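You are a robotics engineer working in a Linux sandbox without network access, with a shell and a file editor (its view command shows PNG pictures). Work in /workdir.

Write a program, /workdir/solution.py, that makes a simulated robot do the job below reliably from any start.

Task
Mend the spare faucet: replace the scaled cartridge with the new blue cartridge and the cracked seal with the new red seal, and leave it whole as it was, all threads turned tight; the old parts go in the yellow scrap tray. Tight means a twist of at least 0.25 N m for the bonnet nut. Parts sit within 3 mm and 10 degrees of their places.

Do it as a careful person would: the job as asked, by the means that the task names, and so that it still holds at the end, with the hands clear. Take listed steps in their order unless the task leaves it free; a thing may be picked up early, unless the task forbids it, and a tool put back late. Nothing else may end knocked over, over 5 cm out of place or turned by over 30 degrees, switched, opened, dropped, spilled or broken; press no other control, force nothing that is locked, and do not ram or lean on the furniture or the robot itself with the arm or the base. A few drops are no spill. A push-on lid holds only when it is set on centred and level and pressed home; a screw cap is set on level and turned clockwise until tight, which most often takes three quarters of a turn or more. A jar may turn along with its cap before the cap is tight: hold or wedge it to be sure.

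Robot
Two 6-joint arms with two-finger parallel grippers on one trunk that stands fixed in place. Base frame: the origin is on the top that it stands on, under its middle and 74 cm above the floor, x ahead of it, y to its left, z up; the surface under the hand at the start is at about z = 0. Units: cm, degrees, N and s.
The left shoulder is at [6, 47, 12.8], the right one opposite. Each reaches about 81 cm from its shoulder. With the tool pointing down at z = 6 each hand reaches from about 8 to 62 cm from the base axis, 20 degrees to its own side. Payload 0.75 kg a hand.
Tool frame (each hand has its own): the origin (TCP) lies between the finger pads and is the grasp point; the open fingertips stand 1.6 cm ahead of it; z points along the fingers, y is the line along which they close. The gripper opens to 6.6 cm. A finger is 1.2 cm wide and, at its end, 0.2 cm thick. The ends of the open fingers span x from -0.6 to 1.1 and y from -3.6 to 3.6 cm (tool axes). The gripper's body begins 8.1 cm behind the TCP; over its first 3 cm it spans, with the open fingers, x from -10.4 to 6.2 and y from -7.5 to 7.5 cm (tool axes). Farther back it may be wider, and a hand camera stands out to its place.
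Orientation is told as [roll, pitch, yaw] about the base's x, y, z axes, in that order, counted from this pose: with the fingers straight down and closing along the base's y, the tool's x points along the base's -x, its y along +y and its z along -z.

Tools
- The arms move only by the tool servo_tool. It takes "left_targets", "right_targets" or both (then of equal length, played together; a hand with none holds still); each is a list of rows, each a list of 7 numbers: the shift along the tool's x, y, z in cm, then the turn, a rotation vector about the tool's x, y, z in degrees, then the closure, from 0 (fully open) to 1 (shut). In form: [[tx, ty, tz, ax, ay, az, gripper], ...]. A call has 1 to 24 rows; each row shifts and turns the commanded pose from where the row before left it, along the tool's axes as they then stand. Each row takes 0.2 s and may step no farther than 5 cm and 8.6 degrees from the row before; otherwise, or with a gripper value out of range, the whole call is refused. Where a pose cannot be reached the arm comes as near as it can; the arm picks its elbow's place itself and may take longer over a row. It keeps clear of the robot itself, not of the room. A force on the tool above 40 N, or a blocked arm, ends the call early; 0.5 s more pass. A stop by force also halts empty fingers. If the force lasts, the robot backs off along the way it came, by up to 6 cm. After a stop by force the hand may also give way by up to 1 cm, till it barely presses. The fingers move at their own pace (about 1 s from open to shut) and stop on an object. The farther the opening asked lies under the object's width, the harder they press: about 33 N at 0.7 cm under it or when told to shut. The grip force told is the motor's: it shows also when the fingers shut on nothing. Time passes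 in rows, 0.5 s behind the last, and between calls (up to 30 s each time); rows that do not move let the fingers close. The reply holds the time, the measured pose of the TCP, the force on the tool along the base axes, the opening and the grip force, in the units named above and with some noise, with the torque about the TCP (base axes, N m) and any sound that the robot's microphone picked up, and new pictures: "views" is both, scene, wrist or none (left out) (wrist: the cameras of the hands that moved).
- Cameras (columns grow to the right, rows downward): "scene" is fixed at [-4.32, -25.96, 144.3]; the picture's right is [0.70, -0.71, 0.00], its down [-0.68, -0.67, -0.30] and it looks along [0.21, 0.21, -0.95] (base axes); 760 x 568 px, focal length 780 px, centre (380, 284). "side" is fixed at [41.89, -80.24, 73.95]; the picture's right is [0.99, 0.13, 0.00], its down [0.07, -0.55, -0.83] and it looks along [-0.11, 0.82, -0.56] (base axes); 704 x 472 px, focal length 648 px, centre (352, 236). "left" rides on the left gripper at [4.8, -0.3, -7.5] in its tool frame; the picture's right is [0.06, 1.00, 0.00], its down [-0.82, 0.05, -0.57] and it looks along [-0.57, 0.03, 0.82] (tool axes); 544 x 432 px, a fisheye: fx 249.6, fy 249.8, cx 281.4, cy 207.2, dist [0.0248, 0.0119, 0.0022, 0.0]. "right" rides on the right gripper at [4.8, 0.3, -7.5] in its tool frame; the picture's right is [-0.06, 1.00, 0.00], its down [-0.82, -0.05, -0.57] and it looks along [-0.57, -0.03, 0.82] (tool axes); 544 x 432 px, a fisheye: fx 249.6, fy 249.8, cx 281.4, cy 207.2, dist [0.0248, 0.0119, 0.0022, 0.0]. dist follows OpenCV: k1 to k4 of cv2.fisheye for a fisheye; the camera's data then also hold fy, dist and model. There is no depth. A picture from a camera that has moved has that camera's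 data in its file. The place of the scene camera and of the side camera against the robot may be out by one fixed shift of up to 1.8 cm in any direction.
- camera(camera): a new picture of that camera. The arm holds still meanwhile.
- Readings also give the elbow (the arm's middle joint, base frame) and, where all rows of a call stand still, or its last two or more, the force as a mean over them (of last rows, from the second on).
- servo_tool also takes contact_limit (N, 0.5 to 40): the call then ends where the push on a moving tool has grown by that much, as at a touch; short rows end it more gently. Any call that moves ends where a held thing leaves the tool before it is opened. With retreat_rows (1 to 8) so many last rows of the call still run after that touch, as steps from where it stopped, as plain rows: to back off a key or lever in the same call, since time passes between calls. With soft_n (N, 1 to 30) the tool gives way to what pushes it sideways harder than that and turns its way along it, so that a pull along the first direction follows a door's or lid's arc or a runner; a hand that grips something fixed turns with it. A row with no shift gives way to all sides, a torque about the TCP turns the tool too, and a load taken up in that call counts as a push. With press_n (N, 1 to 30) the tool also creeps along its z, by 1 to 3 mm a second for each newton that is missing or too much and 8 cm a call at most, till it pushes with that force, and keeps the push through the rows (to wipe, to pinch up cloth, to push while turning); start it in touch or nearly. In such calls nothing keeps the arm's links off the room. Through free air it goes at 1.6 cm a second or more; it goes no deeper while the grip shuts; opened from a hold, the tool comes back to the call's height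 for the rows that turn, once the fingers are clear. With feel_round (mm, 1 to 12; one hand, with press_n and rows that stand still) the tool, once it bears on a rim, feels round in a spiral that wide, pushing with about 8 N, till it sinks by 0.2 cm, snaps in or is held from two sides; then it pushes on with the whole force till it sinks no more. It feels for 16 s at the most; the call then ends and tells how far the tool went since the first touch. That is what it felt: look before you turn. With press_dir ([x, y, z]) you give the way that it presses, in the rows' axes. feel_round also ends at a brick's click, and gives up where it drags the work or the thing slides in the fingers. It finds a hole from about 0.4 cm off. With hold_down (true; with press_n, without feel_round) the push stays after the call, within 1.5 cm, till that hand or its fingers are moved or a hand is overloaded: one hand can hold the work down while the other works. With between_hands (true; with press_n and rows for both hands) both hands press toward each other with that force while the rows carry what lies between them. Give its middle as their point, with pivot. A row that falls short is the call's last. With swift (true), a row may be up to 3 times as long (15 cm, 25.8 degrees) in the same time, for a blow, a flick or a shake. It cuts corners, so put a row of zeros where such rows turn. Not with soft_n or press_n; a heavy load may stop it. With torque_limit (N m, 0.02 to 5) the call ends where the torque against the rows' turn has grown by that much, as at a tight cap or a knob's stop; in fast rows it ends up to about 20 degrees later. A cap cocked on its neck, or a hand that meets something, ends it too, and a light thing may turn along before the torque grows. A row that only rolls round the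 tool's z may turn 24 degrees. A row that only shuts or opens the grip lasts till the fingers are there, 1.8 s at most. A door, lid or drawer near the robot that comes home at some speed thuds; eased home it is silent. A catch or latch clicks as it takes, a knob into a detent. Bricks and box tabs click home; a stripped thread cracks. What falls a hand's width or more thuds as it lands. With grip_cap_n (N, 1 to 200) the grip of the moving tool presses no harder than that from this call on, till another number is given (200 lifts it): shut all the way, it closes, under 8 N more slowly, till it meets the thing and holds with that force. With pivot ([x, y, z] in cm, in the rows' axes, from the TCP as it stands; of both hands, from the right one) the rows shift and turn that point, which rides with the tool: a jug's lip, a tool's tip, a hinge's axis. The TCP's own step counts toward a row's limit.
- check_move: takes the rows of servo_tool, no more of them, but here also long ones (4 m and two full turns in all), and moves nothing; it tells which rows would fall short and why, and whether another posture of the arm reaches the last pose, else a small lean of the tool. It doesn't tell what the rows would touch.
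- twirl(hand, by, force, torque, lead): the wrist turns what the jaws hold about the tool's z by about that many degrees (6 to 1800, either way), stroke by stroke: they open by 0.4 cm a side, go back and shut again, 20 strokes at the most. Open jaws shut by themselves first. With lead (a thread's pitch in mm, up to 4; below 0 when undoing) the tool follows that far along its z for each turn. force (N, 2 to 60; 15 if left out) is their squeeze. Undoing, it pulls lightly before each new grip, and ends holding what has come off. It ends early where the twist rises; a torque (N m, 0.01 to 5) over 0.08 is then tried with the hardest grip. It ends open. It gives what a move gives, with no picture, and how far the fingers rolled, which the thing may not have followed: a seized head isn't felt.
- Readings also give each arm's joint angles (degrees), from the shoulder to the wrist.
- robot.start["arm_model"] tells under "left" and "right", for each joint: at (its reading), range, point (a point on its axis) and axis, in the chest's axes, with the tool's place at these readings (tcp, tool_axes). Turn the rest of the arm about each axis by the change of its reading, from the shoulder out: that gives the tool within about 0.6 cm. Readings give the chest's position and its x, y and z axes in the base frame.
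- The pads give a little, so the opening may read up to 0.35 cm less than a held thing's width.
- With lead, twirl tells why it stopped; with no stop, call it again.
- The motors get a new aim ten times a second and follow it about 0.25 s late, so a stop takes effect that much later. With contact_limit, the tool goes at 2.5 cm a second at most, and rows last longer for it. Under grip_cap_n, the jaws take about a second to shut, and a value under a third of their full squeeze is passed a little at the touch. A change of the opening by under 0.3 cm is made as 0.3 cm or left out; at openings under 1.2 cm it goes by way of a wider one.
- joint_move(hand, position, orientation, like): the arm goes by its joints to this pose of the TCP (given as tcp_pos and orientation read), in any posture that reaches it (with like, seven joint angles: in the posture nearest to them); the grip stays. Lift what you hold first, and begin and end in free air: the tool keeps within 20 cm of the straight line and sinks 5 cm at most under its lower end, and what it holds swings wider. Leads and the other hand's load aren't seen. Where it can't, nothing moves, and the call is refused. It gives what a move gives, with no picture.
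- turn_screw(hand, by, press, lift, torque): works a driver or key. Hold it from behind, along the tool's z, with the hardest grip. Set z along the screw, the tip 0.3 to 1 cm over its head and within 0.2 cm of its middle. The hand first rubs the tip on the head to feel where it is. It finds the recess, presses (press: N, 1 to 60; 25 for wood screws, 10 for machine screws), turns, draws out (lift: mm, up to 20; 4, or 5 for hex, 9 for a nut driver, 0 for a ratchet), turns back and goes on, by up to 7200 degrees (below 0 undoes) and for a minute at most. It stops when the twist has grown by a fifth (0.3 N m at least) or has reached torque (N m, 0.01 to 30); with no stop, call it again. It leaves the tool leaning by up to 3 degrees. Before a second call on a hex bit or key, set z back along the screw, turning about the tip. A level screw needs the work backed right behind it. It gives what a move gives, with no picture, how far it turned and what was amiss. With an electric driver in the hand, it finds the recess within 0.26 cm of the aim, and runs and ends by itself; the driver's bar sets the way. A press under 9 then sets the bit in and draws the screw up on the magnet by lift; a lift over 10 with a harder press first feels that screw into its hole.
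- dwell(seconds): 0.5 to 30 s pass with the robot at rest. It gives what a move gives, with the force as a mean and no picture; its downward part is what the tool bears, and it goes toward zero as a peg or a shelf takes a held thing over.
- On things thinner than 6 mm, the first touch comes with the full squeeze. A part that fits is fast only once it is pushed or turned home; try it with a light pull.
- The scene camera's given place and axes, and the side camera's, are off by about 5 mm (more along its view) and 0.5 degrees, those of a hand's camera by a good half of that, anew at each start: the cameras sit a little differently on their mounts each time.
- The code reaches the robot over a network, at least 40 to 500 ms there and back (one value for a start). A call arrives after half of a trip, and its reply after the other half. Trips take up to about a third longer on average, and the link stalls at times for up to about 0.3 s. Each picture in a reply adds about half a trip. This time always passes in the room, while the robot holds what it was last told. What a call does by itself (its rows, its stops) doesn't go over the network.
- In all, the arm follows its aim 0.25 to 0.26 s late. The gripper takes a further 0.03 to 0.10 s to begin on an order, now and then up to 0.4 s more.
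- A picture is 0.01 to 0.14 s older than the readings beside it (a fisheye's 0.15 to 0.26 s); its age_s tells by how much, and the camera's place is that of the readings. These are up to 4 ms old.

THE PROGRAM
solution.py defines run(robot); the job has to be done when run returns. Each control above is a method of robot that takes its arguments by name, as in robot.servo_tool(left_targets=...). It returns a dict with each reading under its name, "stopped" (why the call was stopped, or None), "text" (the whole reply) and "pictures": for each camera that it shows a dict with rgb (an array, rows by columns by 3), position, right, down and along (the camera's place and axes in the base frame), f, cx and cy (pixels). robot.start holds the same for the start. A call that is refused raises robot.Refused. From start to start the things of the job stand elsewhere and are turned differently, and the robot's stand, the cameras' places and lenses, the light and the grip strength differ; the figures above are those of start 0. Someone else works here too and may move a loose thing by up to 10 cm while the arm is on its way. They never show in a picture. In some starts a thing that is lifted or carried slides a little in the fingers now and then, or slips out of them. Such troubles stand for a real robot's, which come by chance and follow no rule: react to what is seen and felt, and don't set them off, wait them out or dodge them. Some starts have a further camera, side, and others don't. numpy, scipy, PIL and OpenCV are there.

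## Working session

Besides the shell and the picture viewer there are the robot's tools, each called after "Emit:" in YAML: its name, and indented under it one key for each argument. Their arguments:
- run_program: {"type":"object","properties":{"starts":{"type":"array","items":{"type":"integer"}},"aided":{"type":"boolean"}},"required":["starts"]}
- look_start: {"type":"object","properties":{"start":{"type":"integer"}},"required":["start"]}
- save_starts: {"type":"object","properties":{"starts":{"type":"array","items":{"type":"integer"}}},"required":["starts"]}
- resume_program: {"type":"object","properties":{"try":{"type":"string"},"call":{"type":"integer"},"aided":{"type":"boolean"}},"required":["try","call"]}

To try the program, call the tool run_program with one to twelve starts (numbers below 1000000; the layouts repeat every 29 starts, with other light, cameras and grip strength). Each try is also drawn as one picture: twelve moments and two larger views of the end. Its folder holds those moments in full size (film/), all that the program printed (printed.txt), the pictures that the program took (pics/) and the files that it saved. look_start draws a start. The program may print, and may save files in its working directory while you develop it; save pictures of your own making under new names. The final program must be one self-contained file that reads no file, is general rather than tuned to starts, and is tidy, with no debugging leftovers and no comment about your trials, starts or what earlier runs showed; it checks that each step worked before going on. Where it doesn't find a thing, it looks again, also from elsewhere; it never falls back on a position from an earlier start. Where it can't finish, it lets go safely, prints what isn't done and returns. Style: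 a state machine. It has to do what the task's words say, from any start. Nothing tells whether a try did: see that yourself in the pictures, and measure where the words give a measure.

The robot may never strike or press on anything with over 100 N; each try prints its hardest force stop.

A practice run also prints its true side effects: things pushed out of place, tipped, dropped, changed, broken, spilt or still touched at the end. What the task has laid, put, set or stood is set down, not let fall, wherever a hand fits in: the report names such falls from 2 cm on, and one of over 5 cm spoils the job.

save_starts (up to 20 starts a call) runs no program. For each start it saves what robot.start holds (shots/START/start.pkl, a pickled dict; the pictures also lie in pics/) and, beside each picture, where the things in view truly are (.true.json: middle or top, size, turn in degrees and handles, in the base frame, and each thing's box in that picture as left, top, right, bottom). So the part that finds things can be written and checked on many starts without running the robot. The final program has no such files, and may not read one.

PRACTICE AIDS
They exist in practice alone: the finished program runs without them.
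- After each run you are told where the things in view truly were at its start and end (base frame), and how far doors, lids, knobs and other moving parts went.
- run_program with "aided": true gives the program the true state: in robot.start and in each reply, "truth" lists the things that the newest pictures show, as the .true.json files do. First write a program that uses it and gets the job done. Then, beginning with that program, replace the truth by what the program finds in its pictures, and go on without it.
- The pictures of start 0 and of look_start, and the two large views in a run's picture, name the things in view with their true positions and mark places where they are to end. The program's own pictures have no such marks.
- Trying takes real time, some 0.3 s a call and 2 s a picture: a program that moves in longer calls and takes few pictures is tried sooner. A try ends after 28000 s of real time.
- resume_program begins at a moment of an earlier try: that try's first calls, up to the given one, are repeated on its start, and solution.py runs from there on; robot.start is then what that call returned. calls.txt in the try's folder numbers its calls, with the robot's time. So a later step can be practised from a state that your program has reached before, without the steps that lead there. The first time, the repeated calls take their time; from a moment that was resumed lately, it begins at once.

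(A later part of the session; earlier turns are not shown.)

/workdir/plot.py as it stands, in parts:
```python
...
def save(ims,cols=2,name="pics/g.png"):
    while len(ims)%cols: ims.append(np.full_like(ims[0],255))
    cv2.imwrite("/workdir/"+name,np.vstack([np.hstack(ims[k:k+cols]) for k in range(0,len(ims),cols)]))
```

```bash
cd /workdir && cat src/e_bench.py; cat dev_resume.py
```

```text
# ---------------------------------------------------------------- what is known about the things

PEG, PIN = vec(-4, -24, 1.7), vec(-5, 23, 1.7)  # fixtures of the board: the new seal's holder, and a thin pin
TRAY_INSIDE, UNDER_SPOUT = (-4.5, 4.5, -6.0, 6.0, 0.4), (-9.6, 0.0, -1.6, 1.6, 7.0)
COMPASS = [rot_z(heading)[:, 0] for heading in range(0, 360, 15)]
PAD = vec(0.3, 0, 0.8)
TIP = FINGER[1] * [1, 0, 1]


def blueness(red, green, blue):
    return (blue - np.maximum(red, 0.5 * (red + green))) / (blue + 30)


def redness(red, green, blue):
    return (red - green - np.abs(green - blue)) / (red + 30)


def inside(box, X, margin=0.0):
    return (np.minimum(X[..., 0] - box[0], box[1] - X[..., 0]) > margin) & (np.minimum(X[..., 1] - box[2], box[3] - X[..., 1]) > margin)


class Grasp(Pose):
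    """A tool pose in a part's own frame, with the part's width there, the opening to come with and its merit.
    Jaws that come askew turn the part into line with them; `square` is the pose that results."""

    def __new__(cls, pose, width, opening, merit=0.0, square=None):
        grasp = super().__new__(cls, *pose)
        grasp.width, grasp.opening, grasp.merit, grasp.square = width, opening, merit, square or pose
        return grasp


class Part:
    """A thing of the job. `where` is "faucet", "hand", "loose" or None while it is not found, and `pose` counts
    from the faucet, the tool or the work frame accordingly. The point `pad` of the tool takes it `hold` above its
    foot, where it is `width` wide. It must be centred over the faucet from the height `entry` down, has gone in
    when its foot is under `sunk`, and is home at `seat`. While it is held, `up` is that direction of its own which
    is to point up when it is set down, and `detour` tells that it has to be, to be taken anew by a grasp in `wanted`.
    `fell` tells that it left the hand without being set down, `aloft` that it was lost over the faucet,
    `beyond` names a hand that did not get at it, and `cramped` counts how often no grasp had room."""

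    def __init__(self, name, solid, width=0.0, hold=0.0, seat=0.0, sunk=0.0, entry=0.0, symmetry=0, new=False):
        self.name, self.solid, self.width, self.hold = name, solid, width, hold
        self.seat, self.sunk, self.entry, self.symmetry, self.new = seat, sunk, entry, symmetry, new
        self.pad, self.squeeze = (vec(0.45, 0, 1.3), 10) if solid is SEAL else (PAD, 200)
        self.tint, self.grey = {SEAL: redness, CARTRIDGE: blueness}.get(solid), solid in (SEAL, LEVER) and not new
        self.points = solid.edges[np.unique(np.round(solid.edges[:, :3] / 0.8), axis=0, return_index=True)[1], :3]
        self.height = solid.edges[:, 2].max()
        self.middle = UP * min(self.height / 2, 2.0)
        self.opening = min(2 * level_length(solid.edges[:, :3][solid.edges[:, 2] < 1]).max() + 1.4, FULL_OPEN)
        self.where, self.pose = (None, None) if new or not seat else ("faucet", upright(z=seat))
        self.up, self.detour, self.wanted, self.misfits = UP, False, [], 0
        self.fell, self.aloft, self.beyond, self.cramped = False, False, None, 0

    def bulk(self, carrier=upright()):
        return Solid(bulk=self.solid.bulk).moved(carrier @ self.pose)

    def standing(self, up):
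        """Its pose on the ground over the origin with this direction of its own pointing up."""
        R = rot_y(-np.degrees(np.arccos(up[2]))) @ rot_z(-bearing(up))
        return Pose(vec(*-(R @ self.middle)[:2], -(self.solid.edges[:, :3] @ R[2]).min()), R)

    def stance(self, up):
        """How it is set down when about this direction is to point up."""
        return self.standing(unit(up * [1, 1, 0]) if abs(up[2]) < 0.7 else np.sign(up[2]) * UP)

    def stances(self):
        """How it may rest by itself, and how it may lean on something."""
        special = {CARTRIDGE: ([0, 90], [25, 65, 90, 115, 155]), SEAL: ([0], [20, 50, 80])}
        resting, leaning = special.get(self.solid, ([0, 90, 180], [30, 70, 110, 150]))
        return [[self.standing(rot_y(tilt) @ UP) for tilt in tilts] for tilts in (resting, leaning)]

    def fallen(self):
        return self.where == "loose" and self.pose.tilt > 45

    def perched(self):
        return self.where == "loose" and self.pose.place(self.middle)[2] > 9

    def grasp(self, heading, lean):
        R = attitude(heading, lean)
        return Grasp(Pose(UP * self.hold - R @ self.pad, R), self.width, self.opening)

    def holds(self):
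        """Points, jaw lines and widths by which it may be taken: the usual ones, and those for cramped places."""
        if self.solid is CARTRIDGE and self.fallen():
            holds = [(UP * z, way, width) for z, width in ((2.3, 3.05), (1.0, 3.05), (4.4, 1.9), (5.9, 1.05)) for way in COMPASS[:12]]
            return holds[:12], holds[12:]
        usual = [(UP * self.hold, way, self.width) for way in COMPASS[:12:self.symmetry // 15 or 1]]
        wall = {SEAL: (1.27, 0.2, 0.5), NUT: (1.7, 2.4, 1.2), DOME: (1.9, 3.8, 1.4)}.get(self.solid)
        walls = [(wall[0] * way + UP * wall[1], way, wall[2]) for way in COMPASS] if wall else []
        faces = [((self.width / 2 - 0.6) * way + UP * self.height / 2, UP, self.height) for way in COMPASS]
        return usual, [] if self.perched() else walls + faces * (self.solid in (NUT, DOME))

    def level_grasps(self, holds=None, leans=(15, 0, -15, 30, -30)):
        """Grasps with level jaws by which the loose part may be moved."""
        usual, cramped = holds or self.holds()
        up, grasps = self.pose.R[2], []
        least = min(abs(up @ line) for _, line, _ in usual + cramped)
        for k, (point, line, width) in enumerate(usual + cramped):
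            if abs(up @ line) < least + 0.12 and (k < len(usual) or up @ (point - self.middle) > -0.7):
                for R in (attitude(bearing(self.pose.R @ line) + turn, lean) for lean in leans for turn in (-90, 90)):
                    tool = self.pose.inverse() @ Pose(self.pose.place(point) - R @ self.pad, R)
                    merit = -1.0 * (k >= len(usual)) - 1.5 * (R[2, 2] > -0.85)
                    grasps.append(Grasp(tool, width, self.opening if k < len(usual) else width + 1.1, merit))
        return grasps

    def any_grasps(self):
        """The level grasps, and for a long part that may lie along something also narrow, shallow ones that lean sideways."""
        grasps = self.level_grasps(leans=(15, 0, -15, 30, -30, 43, -43, 55))
        for grasp in grasps * (self.solid in (LEVER, CARTRIDGE)):
            tool = self.pose @ grasp
            for skew in (0, -15, 15, -28, 28):
                R = rot(np.radians(skew) * np.cross(tool.R[:, 1], UP)) @ tool.R
                skewed = Pose(tool.place(self.pad) + 0.3 * UP - R @ self.pad, R)
                grasps.append(Grasp(self.pose.inverse() @ skewed, grasp.width, grasp.width + 0.8, grasp.merit - 1.5 - abs(skew) / 15, grasp))
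        return grasps

    def righting_grasps(self):
        """The grasps from which a quarter turn about the jaws' line brings a fallen part nearer to upright."""
        return [grasp for grasp in self.level_grasps((self.holds()[0], []), (52, -38)) if grasp.R[2, 2] < 0 or self.pose.tilt > 135]


class Lever(Part):
    """It rests on its hub and on the end of its handle. A fallen one is taken by that end and reared up aslant,
    so that it topples a quarter turn nearer to upright when it is let go."""
    RESTS = unit(vec([0.19, 0, 1], [0.03, 0, -1], [0.09, 1, 0], [0.09, -1, 0]))

    def __init__(self):
        super().__init__("lever", LEVER, 2.8, 1.3, 14.6, 15.3, 15.95, symmetry=360)
        self.middle = vec(-2.5, 0, 1.5)

    def stance(self, up):
        by_end = self.pose.local(self.pad)[0] < -5.5
        return self.standing(unit(np.abs(self.pose.R[1]) - [1, 0, 0]) if by_end else self.RESTS[(self.RESTS @ up).argmax()])

    def stances(self):
        leaning = [unit(vec(pitch, *way[:2])) for pitch, step in ((0, 3), (0.4, 6), (-0.4, 6)) for way in COMPASS[::step]]
        return [[self.standing(up) for up in ups] for ups in (self.RESTS, leaning)]

    def handle(self, x):
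        return [(vec(x, 0, 1.85), vec(0, 1, 0), 2.14 + 0.09 * x), (vec(x, 0, 1.85), UP, 0.7)]

    def holds(self):
        hub = [(UP * 0.5, way, 2.55) for way in COMPASS[:7:6]] if self.fallen() else [(UP * self.hold, way, self.width) for way in COMPASS[4:9:4]]
        return [(UP * self.hold, vec(0, 1, 0), self.width), (UP * 1.2, UP, 2.5)], hub + self.handle(-2.8) + self.handle(-4.0) + self.handle(-5.2)

    def righting_grasps(self):
        return [grasp for grasp in self.level_grasps((self.handle(-6.3), []), (45, 37, 29, -45, -37, -29)) if grasp.R[0, 2] > 0]


class Bench:
    """Keeps the places of the faucet and the parts, and finds them in views."""

    def __init__(self):
        self.faucet, self.nudge, self.lost, self.snags = upright(), np.zeros(3), False, []
        self.lever = Lever()
        self.dome = Part("dome", DOME, 5.2, 2.5, 9.9, 10.6, 13.0)
        self.nut = Part("bonnet nut", NUT, 4.4, 1.45, 10.3, 11.15, 11.4)
        self.old_seal = Part("cracked seal", SEAL, 2.9, 0.2, 12.27)
        self.old_cartridge = Part("scaled cartridge", CARTRIDGE, 0.9, 6.6, 8.45, symmetry=90)
        self.cartridge = Part("new cartridge", CARTRIDGE, 0.9, 6.6, 8.45, 8.85, 11.3, symmetry=90, new=True)
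        self.seal = Part("new seal", SEAL, 2.9, 0.2, 12.27, 12.6, 13.4, new=True)
        self.tray = Part("tray", TRAY, symmetry=180)
        self.parts = [self.lever, self.dome, self.nut, self.old_seal, self.old_cartridge, self.cartridge, self.seal, self.tray]

    def at(self, where, but=None):
        return [part for part in self.parts if part.where == where and part is not but]

    def axis(self):
        """The faucet's pose as the last close view showed it."""
        return self.faucet.plus(self.nudge)

    def pose_of(self, part):
        return self.axis() @ part.pose if part.where == "faucet" else part.pose

    def column(self):
        return sum((part.solid.moved(part.pose) for part in self.at("faucet")), BODY)

    def top(self):
        return self.column().edges[:, 2].max()

    def loose_bulk(self, but=None):
        return sum((part.bulk() for part in self.at("loose", but) if part is not self.tray), Solid())

    def faucet_bulk(self, but=None):
        body = Solid(bulk=BODY.bulk + [lambda X: (np.abs(X - [-1.5, 0, 2.2]) < [8.4, 7.4, 1.4]).all(-1)])
        return sum((part.bulk(self.axis()) for part in self.at("faucet", but)), body.moved(self.axis()))

    def obstacles(self, but=None):
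        """Points on everything that stands up from the board, but for one part and what that is slipped over."""
        pegs = [peg + self.seal.points * [size, size, 1] for peg, size in ((PEG, 1.0), (PIN, 0.5))
                if not (but and but.where == "loose" and level_length(peg - but.pose.p) < 1.2)]
        points = [self.faucet.place(np.vstack([BODY.edges[::29, :3], SLAB_RIM[0][::2]])), *pegs, *self.snags]
        points = np.vstack(points + [self.pose_of(part).place(part.points) for part in self.at("faucet", but) + self.at("loose", but)])
        return points[level_length(but.pose.local(points)) > but.width / 2] if but and but.perched() else points

    def in_tray(self, p, margin=0.0):
        return inside(TRAY_INSIDE, (self.tray.pose or upright(999)).local(p), margin)

    def scrapped(self, part):
        return part.where == "loose" and self.in_tray(part.pose.place(part.middle), 0.8)

    def ground(self, p, part=None):
        """The height of what a part would stand on here."""
        if part is not self.tray and inside(SLAB, self.faucet.local(p)):
            return SLAB[4]
        if part is not self.tray and self.in_tray(p):
            return self.tray.pose.p[2] + TRAY_INSIDE[4]
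        if part and part.solid is SEAL and level_length(PEG - p) < 1.2:
            return PEG[2]
        return BOARD[4] * inside(BOARD, p)

    def side_spots(self, sign):
        """Places on one side of the faucet: on the board, and on the table in front of it."""
        spots = grid(np.arange(-9, 13.1, 1.5), sign * np.arange(10, 27.1, 1.4), [BOARD[4]])
        spots = [p for p in spots if not self.in_tray(p, -1) and not inside(SLAB, self.faucet.local(p))]
        return spots + list(grid([-16, -19], sign * np.arange(10, 29, 3), [0]))

    def tray_spots(self):
        return list(self.tray.pose.place(grid(np.arange(-2, 2.1, 1.0), np.arange(-3.5, 3.6, 1.0), [TRAY_INSIDE[4]])))

    # ---- sighting things that are about where they were

    def sight_faucet(self, view, cover=Solid()):
        """Tells whether the faucet shows where the landmarks put it."""
        pose, share = fit_solid(view, self.column(), self.faucet, doubt_of([0.15, 0.15, 0.12], [0.1, 0.1, 0.4]), cover)
        shift, slab_seen = pose.p - self.faucet.p, view.marks[1:].sum() > 20
        dbg("  faucet %.2f" % share, self.faucet.p[:2], "%.1f" % self.faucet.yaw, "shift", shift, truth_faucet())  # DEV
        if share > 0.33:
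            self.nudge = shift * (0.5 if slab_seen else 1.0)
        self.lost = share < 0.2 and not slab_seen
        return not self.lost

    def sight_loose(self, view, part, slack=0.5, enough=0.33):
        """Renews a loose part's pose; tells whether enough of it shows."""
        cover = self.loose_bulk(part) + self.faucet_bulk()
        turn = vec(0.3, 0.3, 4.0) if part.pose.tilt < 5 else vec(1.5, 1.5, 4.0)
        pose, share = fit_solid(view, part.solid, part.pose, doubt_of([slack, slack, 0.2], turn), cover)
        dbg("  loose", part.name, "%.2f" % share, pose.p, "%.0f/%.0f" % (pose.yaw, pose.tilt), "moved", pose.p - part.pose.p, truth_part(part))  # DEV
        if share > 0.33:
            part.pose = pose
        return share > enough

    def sight_held(self, view, arm):
        """Renews a held part's pose, which may have slid or turned between the pads; tells whether it shows."""
        part, view = arm.held, view.posed(arm.mount)
        cover = Solid(bulk=self.faucet_bulk().bulk).moved(arm.pose().inverse())
        solid = narrowed(SEAL.moved(part.pose), arm.width / arm.grasp.width).moved(part.pose.inverse()) if arm.squashes() else part.solid

        def tried(turn, slack):
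            pivot = Pose(part.pad, rot_y(turn)) @ upright(*-part.pad)
            doubt = doubt_of([0.12, 0.05, 0.12], [0.8, 2.0, 1.0], (pivot @ part.pose).p - part.pad)
            return fit_solid(view, solid, pivot @ part.pose, doubt * slack, cover)

        pose, share = tried(0, 1)
        for enough, turns in ((0.5, [0]), (0.35, range(-120, 121, 15))):
            if share < enough:
                fits = {turn: tried(turn, [4, 1, 4, 1, 5, 2]) for turn in turns}
                slid = fits[max(fits, key=lambda turn: fits[turn][1] - 0.001 * abs(turn))]
                pose, share = slid if slid[1] > max(share + 0.08, 0.8 * enough) else (pose, share)
        dbg("  held", part.name, "%.2f" % share, (arm.pose() @ pose).p, "tilt %.1f" % (arm.pose() @ pose).tilt, "slid", pose.p - part.pose.p, truth_part(part))  # DEV
        if share > 0.28:
            part.pose = pose
        return share > 0.28

    def sight_lug(self, view, pose):
        """Seen from the side, how clearly the lug of a cartridge in this pose shows."""
        cover = self.faucet_bulk() + Solid(bulk=CARTRIDGE.bulk).moved(pose)
        score = scan_solid(view, LUG, pose, doubt_of([0.02] * 3, [0.1, 0.1, 1.5]), cover, 200)[1]
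        dbg("  lug %.2f yaw %.0f" % (score, pose.yaw), truth_part(self.cartridge))  # DEV
        return score

    def sight_seal(self, view, seal):
        """Tells whether a seal lies round the cartridge's collar: the new one is red, the old one greyer than the collar."""
        axis = self.axis().p

        def ring(radius, z, span=90):
            turns = bearing(view.pose.p - axis) + np.arange(-span, span + 1, 6)
            return view.project(np.array([axis + rot_z(turn) @ vec(radius, 0, z) for turn in turns]))

        if seal.new:
            rings = np.vstack([ring(1.27, z, 180) for z in (12.6, 13.1, 13.6)])
            dbg("  seal red", np.percentile(redness(*sample(view.soft, rings).T), [50, 75, 85, 95]), truth_part(seal))  # DEV
            return np.percentile(redness(*sample(view.soft, rings).T), 85) > 0.15
        return np.percentile(sample(view.warmth, ring(1.27, 12.6)), 25) < np.median(sample(view.warmth, ring(0.76, 13.38))) - 0.02

    def gauge(self, view, part, low, high, cover=Solid(), slack=1.0):
        """The height of a part's foot on the faucet's axis, and how well it shows there."""
        axis, cover = self.axis(), cover + self.faucet_bulk(part)
        doubt = doubt_of([0.06 * slack, 0.06 * slack, 0.2], [slack, slack, 1.5 * slack])
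        fits = [fit_solid(view, part.solid, axis @ upright(z=z), doubt, cover) for z in np.arange(low, high + 0.3, 0.6)]
        pose, share = max(fits, key=lambda fit: fit[1])
        dbg("  gauge", part.name, "%.2f" % share, axis.local(pose.p), "tilt %.1f" % pose.tilt, truth_part(part))  # DEV
        return axis.local(pose.p)[2], share

    # ---- searching

    def tinted_spots(self, views, part):
        """Where small patches of the part's colour show in the views, the clearest first."""
        xs, ys, window = np.arange(-32, 22, 0.4), np.arange(-72, 34, 0.4), np.ones((13, 13), np.uint8)
        cells, total = grid(xs, ys, [2.3]).reshape(len(xs), len(ys), 3), 0
        for view in views:
            tint = np.maximum(part.tint(*cv2.split(view.soft)) - 0.03, 0) * view.clear
            strength = sample(tint, view.project(cells))
            total = total + cv2.GaussianBlur(strength, (0, 0), 3.0) - 3 * cv2.GaussianBlur(strength, (0, 0), 12.0)
        peaks = (total == cv2.dilate(total, window)) & (total > 0.008) & inside((-32, BOARD[1] + 1, -48, 14), cells)
        dbg("  spots", part.name, np.sort(total[peaks])[::-1][:4], cells[peaks][np.argsort(-total[peaks])[:1]], truth_part(part))  # DEV
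        return list(cells[peaks][np.argsort(-total[peaks])[:3]])

    def search_faucet(self, view):
        faucet, quality = find_slab(view, self.faucet)
        dbg("  SLAB search", faucet.p, faucet.yaw, quality)  # DEV
        if quality > 0.35 and view.marks[1:].sum() < 20:
            self.faucet = faucet
        self.nudge, self.lost = np.zeros(3), False

    def search_tray(self, view):
        """Looks for the tray by its colour and where it last was; tells whether it shows."""
        tray, (pose, quality) = self.tray, find_tray(view)
        guesses = [pose, pose @ upright(yaw=90)] * int(quality > 0.3) + ([tray.pose] if tray.pose else [])
        doubt, cover = doubt_of([0.8, 0.8, 0.1], [0.3, 0.3, 5.0]), self.loose_bulk() + self.faucet_bulk()
        fits = [fit_solid(view, TRAY, guess.at_height(self.ground(guess.p, tray)), doubt, cover) for guess in guesses]
        dbg("  TRAY %.2f" % quality, *["%.2f %s %.0f" % (s, p.p, p.yaw) for p, s in fits], truth_part(tray))  # DEV
        pose, share = max(fits, key=lambda fit: fit[1], default=(None, 0.0))
        if share > 0.42:
            tray.where, tray.pose = "loose", pose
        return share > 0.42


Find = namedtuple("Find", "weight share pose leaning")
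WEIGHT = attrgetter("weight")


class Search:
    """The search for a part that may rest anywhere and lean on anything. It goes by the strong edges that nothing
    else accounts for, and all its views have to agree."""
    OVERLAP = 0.03  # the share of the part that may seem to lie inside other things

    def __init__(self, bench, part):
        self.bench, self.part, self.views, self.finds = bench, part, [], []
        self.stances, self.height = part.stances(), 2.0
        self.cover, self.things = bench.loose_bulk(part) + bench.faucet_bulk(), cKDTree(bench.obstacles(part))

    def known_edges(self, eye):
        bench = self.bench
        solids = [block(*BOARD[:4], 0, BOARD[4]), (block(*SLAB[:4], BOARD[4], SLAB[4]) + bench.column()).moved(bench.axis())]
        solids += [other.solid.moved(other.pose) for other in bench.at("loose", self.part)]
        solids += [Solid(block(*TRAY_INSIDE, 2.5).edges).moved(bench.tray.pose)] if bench.tray.where else []
        return np.vstack([solid.outline(eye)[:, :3] for solid in solids])

    def plausible(self, view, pose):
        """Tells whether there is room for the part in this pose, and the colour there is right."""
        part, points = self.part, pose.place(self.part.points)
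        in_wall = self.bench.in_tray(points, -0.6) & ~self.bench.in_tray(points, -0.1) & (points[:, 2] < 3.0)
        if np.any([in_wall] + [test(points) for test in self.cover.bulk], 0).mean() > self.OVERLAP:
            return False
        colours = sample(view.soft, view.project(pose.place(part.points * [0.84, 0.84, 1]))).T
        if part.grey and np.percentile(np.ptp(colours, axis=0) / (colours.max(0) + 30), 20) > 0.42:
            return False
        levels = {tint: np.percentile(tint(*colours), 75) for tint in (redness, blueness)}
        return levels[part.tint] > 0.03 if part.new else max(levels.values()) < 0.1

    def propped(self, pose):
        """Tells whether there is something known that the part could lean on in this pose."""
        points = pose.place(self.part.points)
        return self.things.query(points)[0].min() < 0.8 or 0 < inside(BOARD, points).mean() < 1

    def grounded(self, view, pose):
        """The pose, slid along the line of sight till the part rests on what is under it."""
        middle = pose.place(self.part.middle)
        rise = self.bench.ground(middle, self.part) - pose.place(self.part.solid.edges[:, :3])[:, 2].min()
        return pose.plus((view.pose.p - middle) * rise / (view.pose.p - middle)[2])

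    def doubt(self, pose, shift, leaning):
        tilt = 25 * shift if leaning else 0.3
        return doubt_of([shift, shift, shift if leaning else 0.15], [tilt, tilt, 12 * shift], -pose.R @ self.part.middle)

    def weigh(self, views, pose, leaning):
        """Fits the pose to the views in turn. The share of its edges that they show is lessened where little of it
        is in sight, where it leans, and behind the board, where the leaflet's print may mislead."""
        solid, shares, counts = self.part.solid, [], []
        pose = self.grounded(views[-1][0], pose) if len(views) == 1 else pose
        for _, view in views * (1 + leaning):
            pose = fit_solid(view, solid, pose, self.doubt(pose, 0.3, leaning), self.cover)[0]
        for plain, view in views:
            fitted, share = fit_solid(view, solid, pose, self.doubt(pose, 0.1, leaning), self.cover, pose if len(views) == 1 else None)
            shown = len(seen_edges(plain, solid, fitted, self.cover)[0]) / len(solid.outline(fitted.local(view.pose.p)))
            less = leaning * (0.05 if self.propped(pose) else 0.18) + 0.2 * (pose.place(self.part.points)[:, 0].max() > BOARD[1] + 1)
            shares.append((share * min(shown / 0.8, 1) - less) * self.plausible(view, fitted))
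            counts.append(len(seen_edges(view, solid, fitted, self.cover)[0]))
        return Find(np.mean(shares) * np.sqrt(sum(counts)), np.mean(shares), pose, leaning)

    def spots(self, view, centre, radius):
        """The places on the ground round a centre at which the view shows any edges."""
        spots = centre + grid(*[np.arange(-radius, radius + 0.1)] * 2, [0])
        spots = np.array([vec(*p[:2], self.bench.ground(p, self.part)) for p in spots[level_length(spots - centre) <= radius]])
        busy = sample(cv2.GaussianBlur(np.linalg.norm(view.grain, axis=-1) ** 3, (0, 0), 10.0), view.project(spots + UP * self.part.middle[2]))
        return spots[(busy > 0.01) & (spots[:, 0] < BOARD[1])]

    def add(self, plain, centre, radius):
        """Tries the part in each stance round a place in a further view. Returns the find that fits all views best."""
        part, view = self.part, plain.bold(self.known_edges(plain.pose.p))
        spots, finds = self.spots(view, centre, radius), [Find(0.0, 0.0, upright(*centre), False)]
        for leaning, stances in enumerate(self.stances if len(spots) else []):
            for stance in stances * int(max(finds, key=WEIGHT).share < 0.66 or not leaning):
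                yaws = range(0, (part.symmetry or 1) if abs(stance.R[2, 2]) > 0.999 else 360, 15)
                poses = sweep_solid(view, part.solid, [upright(yaw=yaw) @ stance for yaw in yaws], spots, 40)
                poses = [pose for pose in poses if self.plausible(view, pose)][:10]
                scans = [scan_solid(view, part.solid, pose, self.doubt(pose, 0.5, leaning), self.cover, 400) for pose in poses]
                finds += [self.weigh([(plain, view)], pose, leaning) for pose, _ in sorted(scans, key=lambda scan: -scan[1])[:2]]
        self.views.append((plain, view))
        self.finds += sorted(finds, key=WEIGHT)[-5:]
        if len(self.views) > 1:
            self.finds = [self.weigh(self.views, find.pose, find.leaning) for find in self.finds]
        best = max(self.finds, key=WEIGHT)
        for draw in DRAWS[1:21] if len(self.views) > 1 and best.leaning else ():
            best = max(best, self.weigh(self.views, best.pose.changed(self.doubt(best.pose, 0.8, True) @ draw), True), key=WEIGHT)
        self.finds.append(best)
        dbg("  SEARCH", part.name, radius, len(self.views), "%.2f %s %.0f/%.0f" % (best.share, best.pose.place(part.middle), best.pose.yaw, best.pose.tilt), best.leaning, truth_part(part))  # DEV
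        return best


class TopSearch(Search):
    """The search for a part that has caught askew on top of the faucet."""
    OVERLAP = 0.12

    def __init__(self, bench, part):
        super().__init__(bench, part)
        self.stances, self.height = [[], self.stances[0][:1] + self.stances[1]], bench.top() - 1

    def spots(self, view, centre, radius):
        span = np.arange(-1.6, 1.7, 0.8) * (1 + level_length(self.part.middle) / 2.5)
        return self.bench.axis().place(grid(span, span, self.bench.top() - np.arange(0, 5, 0.8)))

    def grounded(self, view, pose):
        return pose
# practice only: carries on from the moment after the slip in 024_start397
def run(robot):
    base = pickle.load(open("/workdir/shots/397/start.pkl", "rb"))
    for key in base:
        if key not in robot.start or key == "pictures": robot.start[key] = base[key]
    FRAME[0] = np.array([29.5, 0, 0]); TRUE["x"] = dict(new=False)
    job = Job(robot); b = job.bench; job.visits["survey"] = 1
    frame = find_board(View(base["pictures"]["scene"]))[0]
    job.hands = {side: Hand(robot, side, frame, b) for side in ("left", "right")}
    for part, pose in ((b.nut, upright(12.0, 9.7, 0.87)), (b.dome, upright(-1.3, 24.9, 0.87)), (b.tray, upright(8, 20.5, 0.87)),
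                       (b.lever, upright(-4.3, 14.5, 0, -90) @ upright(0.6) @ b.lever.standing(b.lever.RESTS[0]).plus(0.87 * UP))):
        part.where, part.pose = "loose", pose
    b.lever.pose = b.lever.pose.plus((vec(-4.3, 14.5, 0) - b.lever.pose.place(vec(-3.15, 0, 1.2))) * [1, 1, 0])
    b.old_seal.where, b.old_seal.pose, b.old_seal.fell = None, upright(6.5, 22, 14), True
    b.cartridge.pose, b.seal.pose = upright(-1.6, -12.2), upright(-4, -24)
    try:
        job.hands["right"].look(); hand = job.hands["left"]; hand.grip(FULL_OPEN); hand.move(hand.pose().at_height(22), look=True)
        for p in ((-3, 18), (6, 14)):
            view = hand.overlook(vec(*p, 0), 19)
            for part in b.at("loose"): b.sight_loose(view, part)
        state = "scrap_seal"
        while state == "scrap_seal" and job.visits[state] < VISITS:
            job.visits[state] += 1
            try:
                entered(job, state); job.recover(); state = getattr(job, state)()
            except (Trouble, robot.Refused) as trouble:
                print(trouble); dbg("TROUBLE", state, trouble)
        print(state)
    except Exception:
        dbg(traceback.format_exc()); print(traceback.format_exc()[-400:])
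    dump(robot)
VISITS = 1
```

```bash
cd /workdir && ls runs/026_start397/pics | head -60 && cat runs/026_start397/dbg.txt | head -30 | cut -c1-200; ls runs/024_start397/pics | wc -l; sed -n 110,175p runs/024_start397/calls.txt | tr '\n' ';'; cat v3.py
```

```text
154_right.json
154_right.png
156_left.json
156_left.png
158_left.json
158_left.png
161_left.json
161_left.png
163_left.json
163_left.png
165_left.json
165_left.png
167_left.json
167_left.png
169_left.json
169_left.png
172_left.json
172_left.png
174_left.json
174_left.png
176_left.json
176_left.png
178_left.json
178_left.png
181_left.json
181_left.png
183_left.json
183_left.png
185_left.json
185_left.png
188_left.json
188_left.png
190_left.json
190_left.png
192_left.json
192_left.png
194_left.json
194_left.png
  mount right [ 4.62  0.08 -7.1 ] 0.81 6.59
  marks right [100   0  40] change [ 1.29 -1.89 -0.11] [-0.57  0.06  2.19] of 141 surprise 1.9
  mount left [ 4.72 -0.46 -7.07] 0.78 6.55
  marks left [56 49 35] change [ 0.47 -1.17  0.17] [ 0.74  0.47 -0.21] of 157 surprise 0.7
  check [-4.89 20.71 20.71] every row is in reach
  chose 0 of 45 room 9.9 twist 0
  mount left [ 4.7  -0.47 -7.08] 0.74 6.55
  marks left [141  46  45] change [ 0.15 -0.05 -0.03] [-0.08 -0.15 -0.04] of 248 surprise 0.3
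  loose lever 0.56 [-4.22 11.04  1.  ] -90/11 moved [ 0.08 -0.14 -0.15] T [-4.3  11.35 -0.4 ] -90/11
  loose dome 0.63 [-1.2  24.92  0.77] -0/0 moved [ 0.1   0.02 -0.1 ] T [-1.3 24.9  0.9] 49/0
  loose bonnet nut 0.73 [12.14  9.57  0.85] 0/0 moved [ 0.14 -0.13 -0.02] T [12.   9.7  0.9] -46/0
  loose tray 0.53 [ 7.94 20.66  0.77] -0/0 moved [-0.06  0.16 -0.1 ] T [ 8.  20.5  0.9] 0/0
  check [ 3.81 16.47 20.71] every row is in reach
  chose 0 of 45 room 9.9 twist 0
  mount left [ 4.71 -0.46 -7.07] 0.78 6.55
  marks left [113  21  48] change [0.03 0.08 0.02] [0.   0.04 0.02] of 190 surprise 0.1
  loose lever 0.57 [-4.3  11.04  0.97] -89/11 moved [-0.08 -0.   -0.03] T [-4.3  11.35 -0.4 ] -90/11
  loose dome 0.00 [-1.2  24.92  0.77] -0/0 moved [0. 0. 0.] T [-1.3 24.9  0.9] 49/0
  loose bonnet nut 0.78 [12.06  9.58  0.81] 0/0 moved [-0.08  0.01 -0.04] T [12.   9.7  0.9] -46/0
  loose tray 0.70 [ 8.17 20.67  0.82] -0/0 moved [0.23 0.01 0.06] T [ 8.  20.5  0.9] 0/0
###### scrap_seal 1 t 211.2 #7
== find cracked seal t 211.2 #7 l [ 4.2  16.67 20.62] h-48 l9 w 6.55 F [-6.7, 7.3, -4.2] 0.01
  check [ 5.25 23.05 11.26] every row is in reach
  chose 0 of 45 room 5.9 twist 0
  mount left [ 4.71 -0.47 -7.09] 0.75 6.55
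  marks left [42  0 25] change [ 0.05 -0.    0.03] [ 0.05 -0.03 -0.02] of 94 surprise 0.1
  SEARCH cracked seal 4 1 0.00 [ 6.5 22.  14.4] 0/0 False T [ 2.2 22.8  0.5] 132/62
  check [ 5.84 25.76 23.67] every row is in reach
  chose 0 of 45 room 9.9 twist 48
  mount left [ 4.69 -0.46 -7.09] 0.79 6.55
252
110 187.7 s servo_tool;111 188.5 s servo_tool;112 189.4 s servo_tool;113 190.3 s servo_tool;114 191.1 s servo_tool;115 192.8 s servo_tool;116 194.2 s servo_tool;117 194.3 s camera;118 196.6 s servo_tool;119 196.9 s check_move;120 199.4 s servo_tool;121 200.0 s check_move;122 202.0 s servo_tool;123 203.5 s servo_tool;124 203.7 s check_move;125 205.3 s servo_tool;126 205.9 s check_move;127 207.9 s servo_tool;128 210.2 s check_move;129 214.2 s servo_tool;130 221.9 s servo_tool;131 222.1 s check_move;132 227.6 s servo_tool;133 228.2 s check_move;134 229.5 s servo_tool;135 231.4 s check_move;136 233.7 s servo_tool;137 234.3 s check_move;138 235.8 s servo_tool;139 236.4 s check_move;140 239.0 s servo_tool;141 239.8 s check_move;142 241.7 s servo_tool;143 242.3 s check_move;144 244.4 s servo_tool;145 245.2 s check_move;146 247.3 s servo_tool;147 248.0 s check_move;148 251.5 s servo_tool;149 252.4 s check_move;150 255.7 s servo_tool;151 256.4 s check_move;152 257.9 s servo_tool;153 259.3 s check_move;154 264.0 s servo_tool;155 264.9 s check_move;156 267.2 s servo_tool;157 271.3 s servo_tool;158 271.5 s check_move;159 274.1 s servo_tool;160 274.7 s check_move;161 276.9 s servo_tool;162 277.7 s check_move;163 280.4 s servo_tool;164 281.2 s check_move;165 282.6 s servo_tool;166 283.5 s check_move;167 285.4 s servo_tool;168 286.4 s check_move;169 288.4 s servo_tool;170 289.2 s check_move;171 291.3 s servo_tool;172 292.2 s check_move;173 294.1 s servo_tool;174 294.8 s check_move;175 296.9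 s servo_tool;import sys,glob,cv2,numpy as np,os
from lg import sheet
run=sys.argv[1]; a,b=int(sys.argv[2]),int(sys.argv[3])
fs=[f for f in sorted(glob.glob(f'runs/{run}/pics/*.png')) if a<=int(os.path.basename(f).split('_')[0])<=b][:9]
sheet([(os.path.basename(f),cv2.imread(f)[...,::-1]) for f in fs],3,0.9)
```

```bash
cd /workdir && python3 - <<'EOF'
from PIL import Image
import glob
f = sorted(glob.glob('runs/024_start397/film/*.png'))
print(f)
ims=[Image.open(x).convert('RGB') for x in f[3:]]
w,h=ims[0].size
print(w,h)
m=Image.new('RGB',(3*520,3*480))
for i,im in enumerate(ims):
    m.paste(im.crop((int(w*.14),int(h*.45),int(w*.48),int(h*.87))).resize((520,480),Image.LANCZOS),(520*(i%3),480*(i//3)))
m.save('pics/m.png')
EOF
```

```text
['runs/024_start397/film/00_0s.png', 'runs/024_start397/film/01_23s.png', 'runs/024_start397/film/02_46s.png', 'runs/024_start397/film/03_79s.png', 'runs/024_start397/film/04_103s.png', 'runs/024_start397/film/05_129s.png', 'runs/024_start397/film/06_167s.png', 'runs/024_start397/film/07_208s.png', 'runs/024_start397/film/08_264s.png', 'runs/024_start397/film/09_378s.png', 'runs/024_start397/film/10_470s.png', 'runs/024_start397/film/11_572s.png']
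640 400
```

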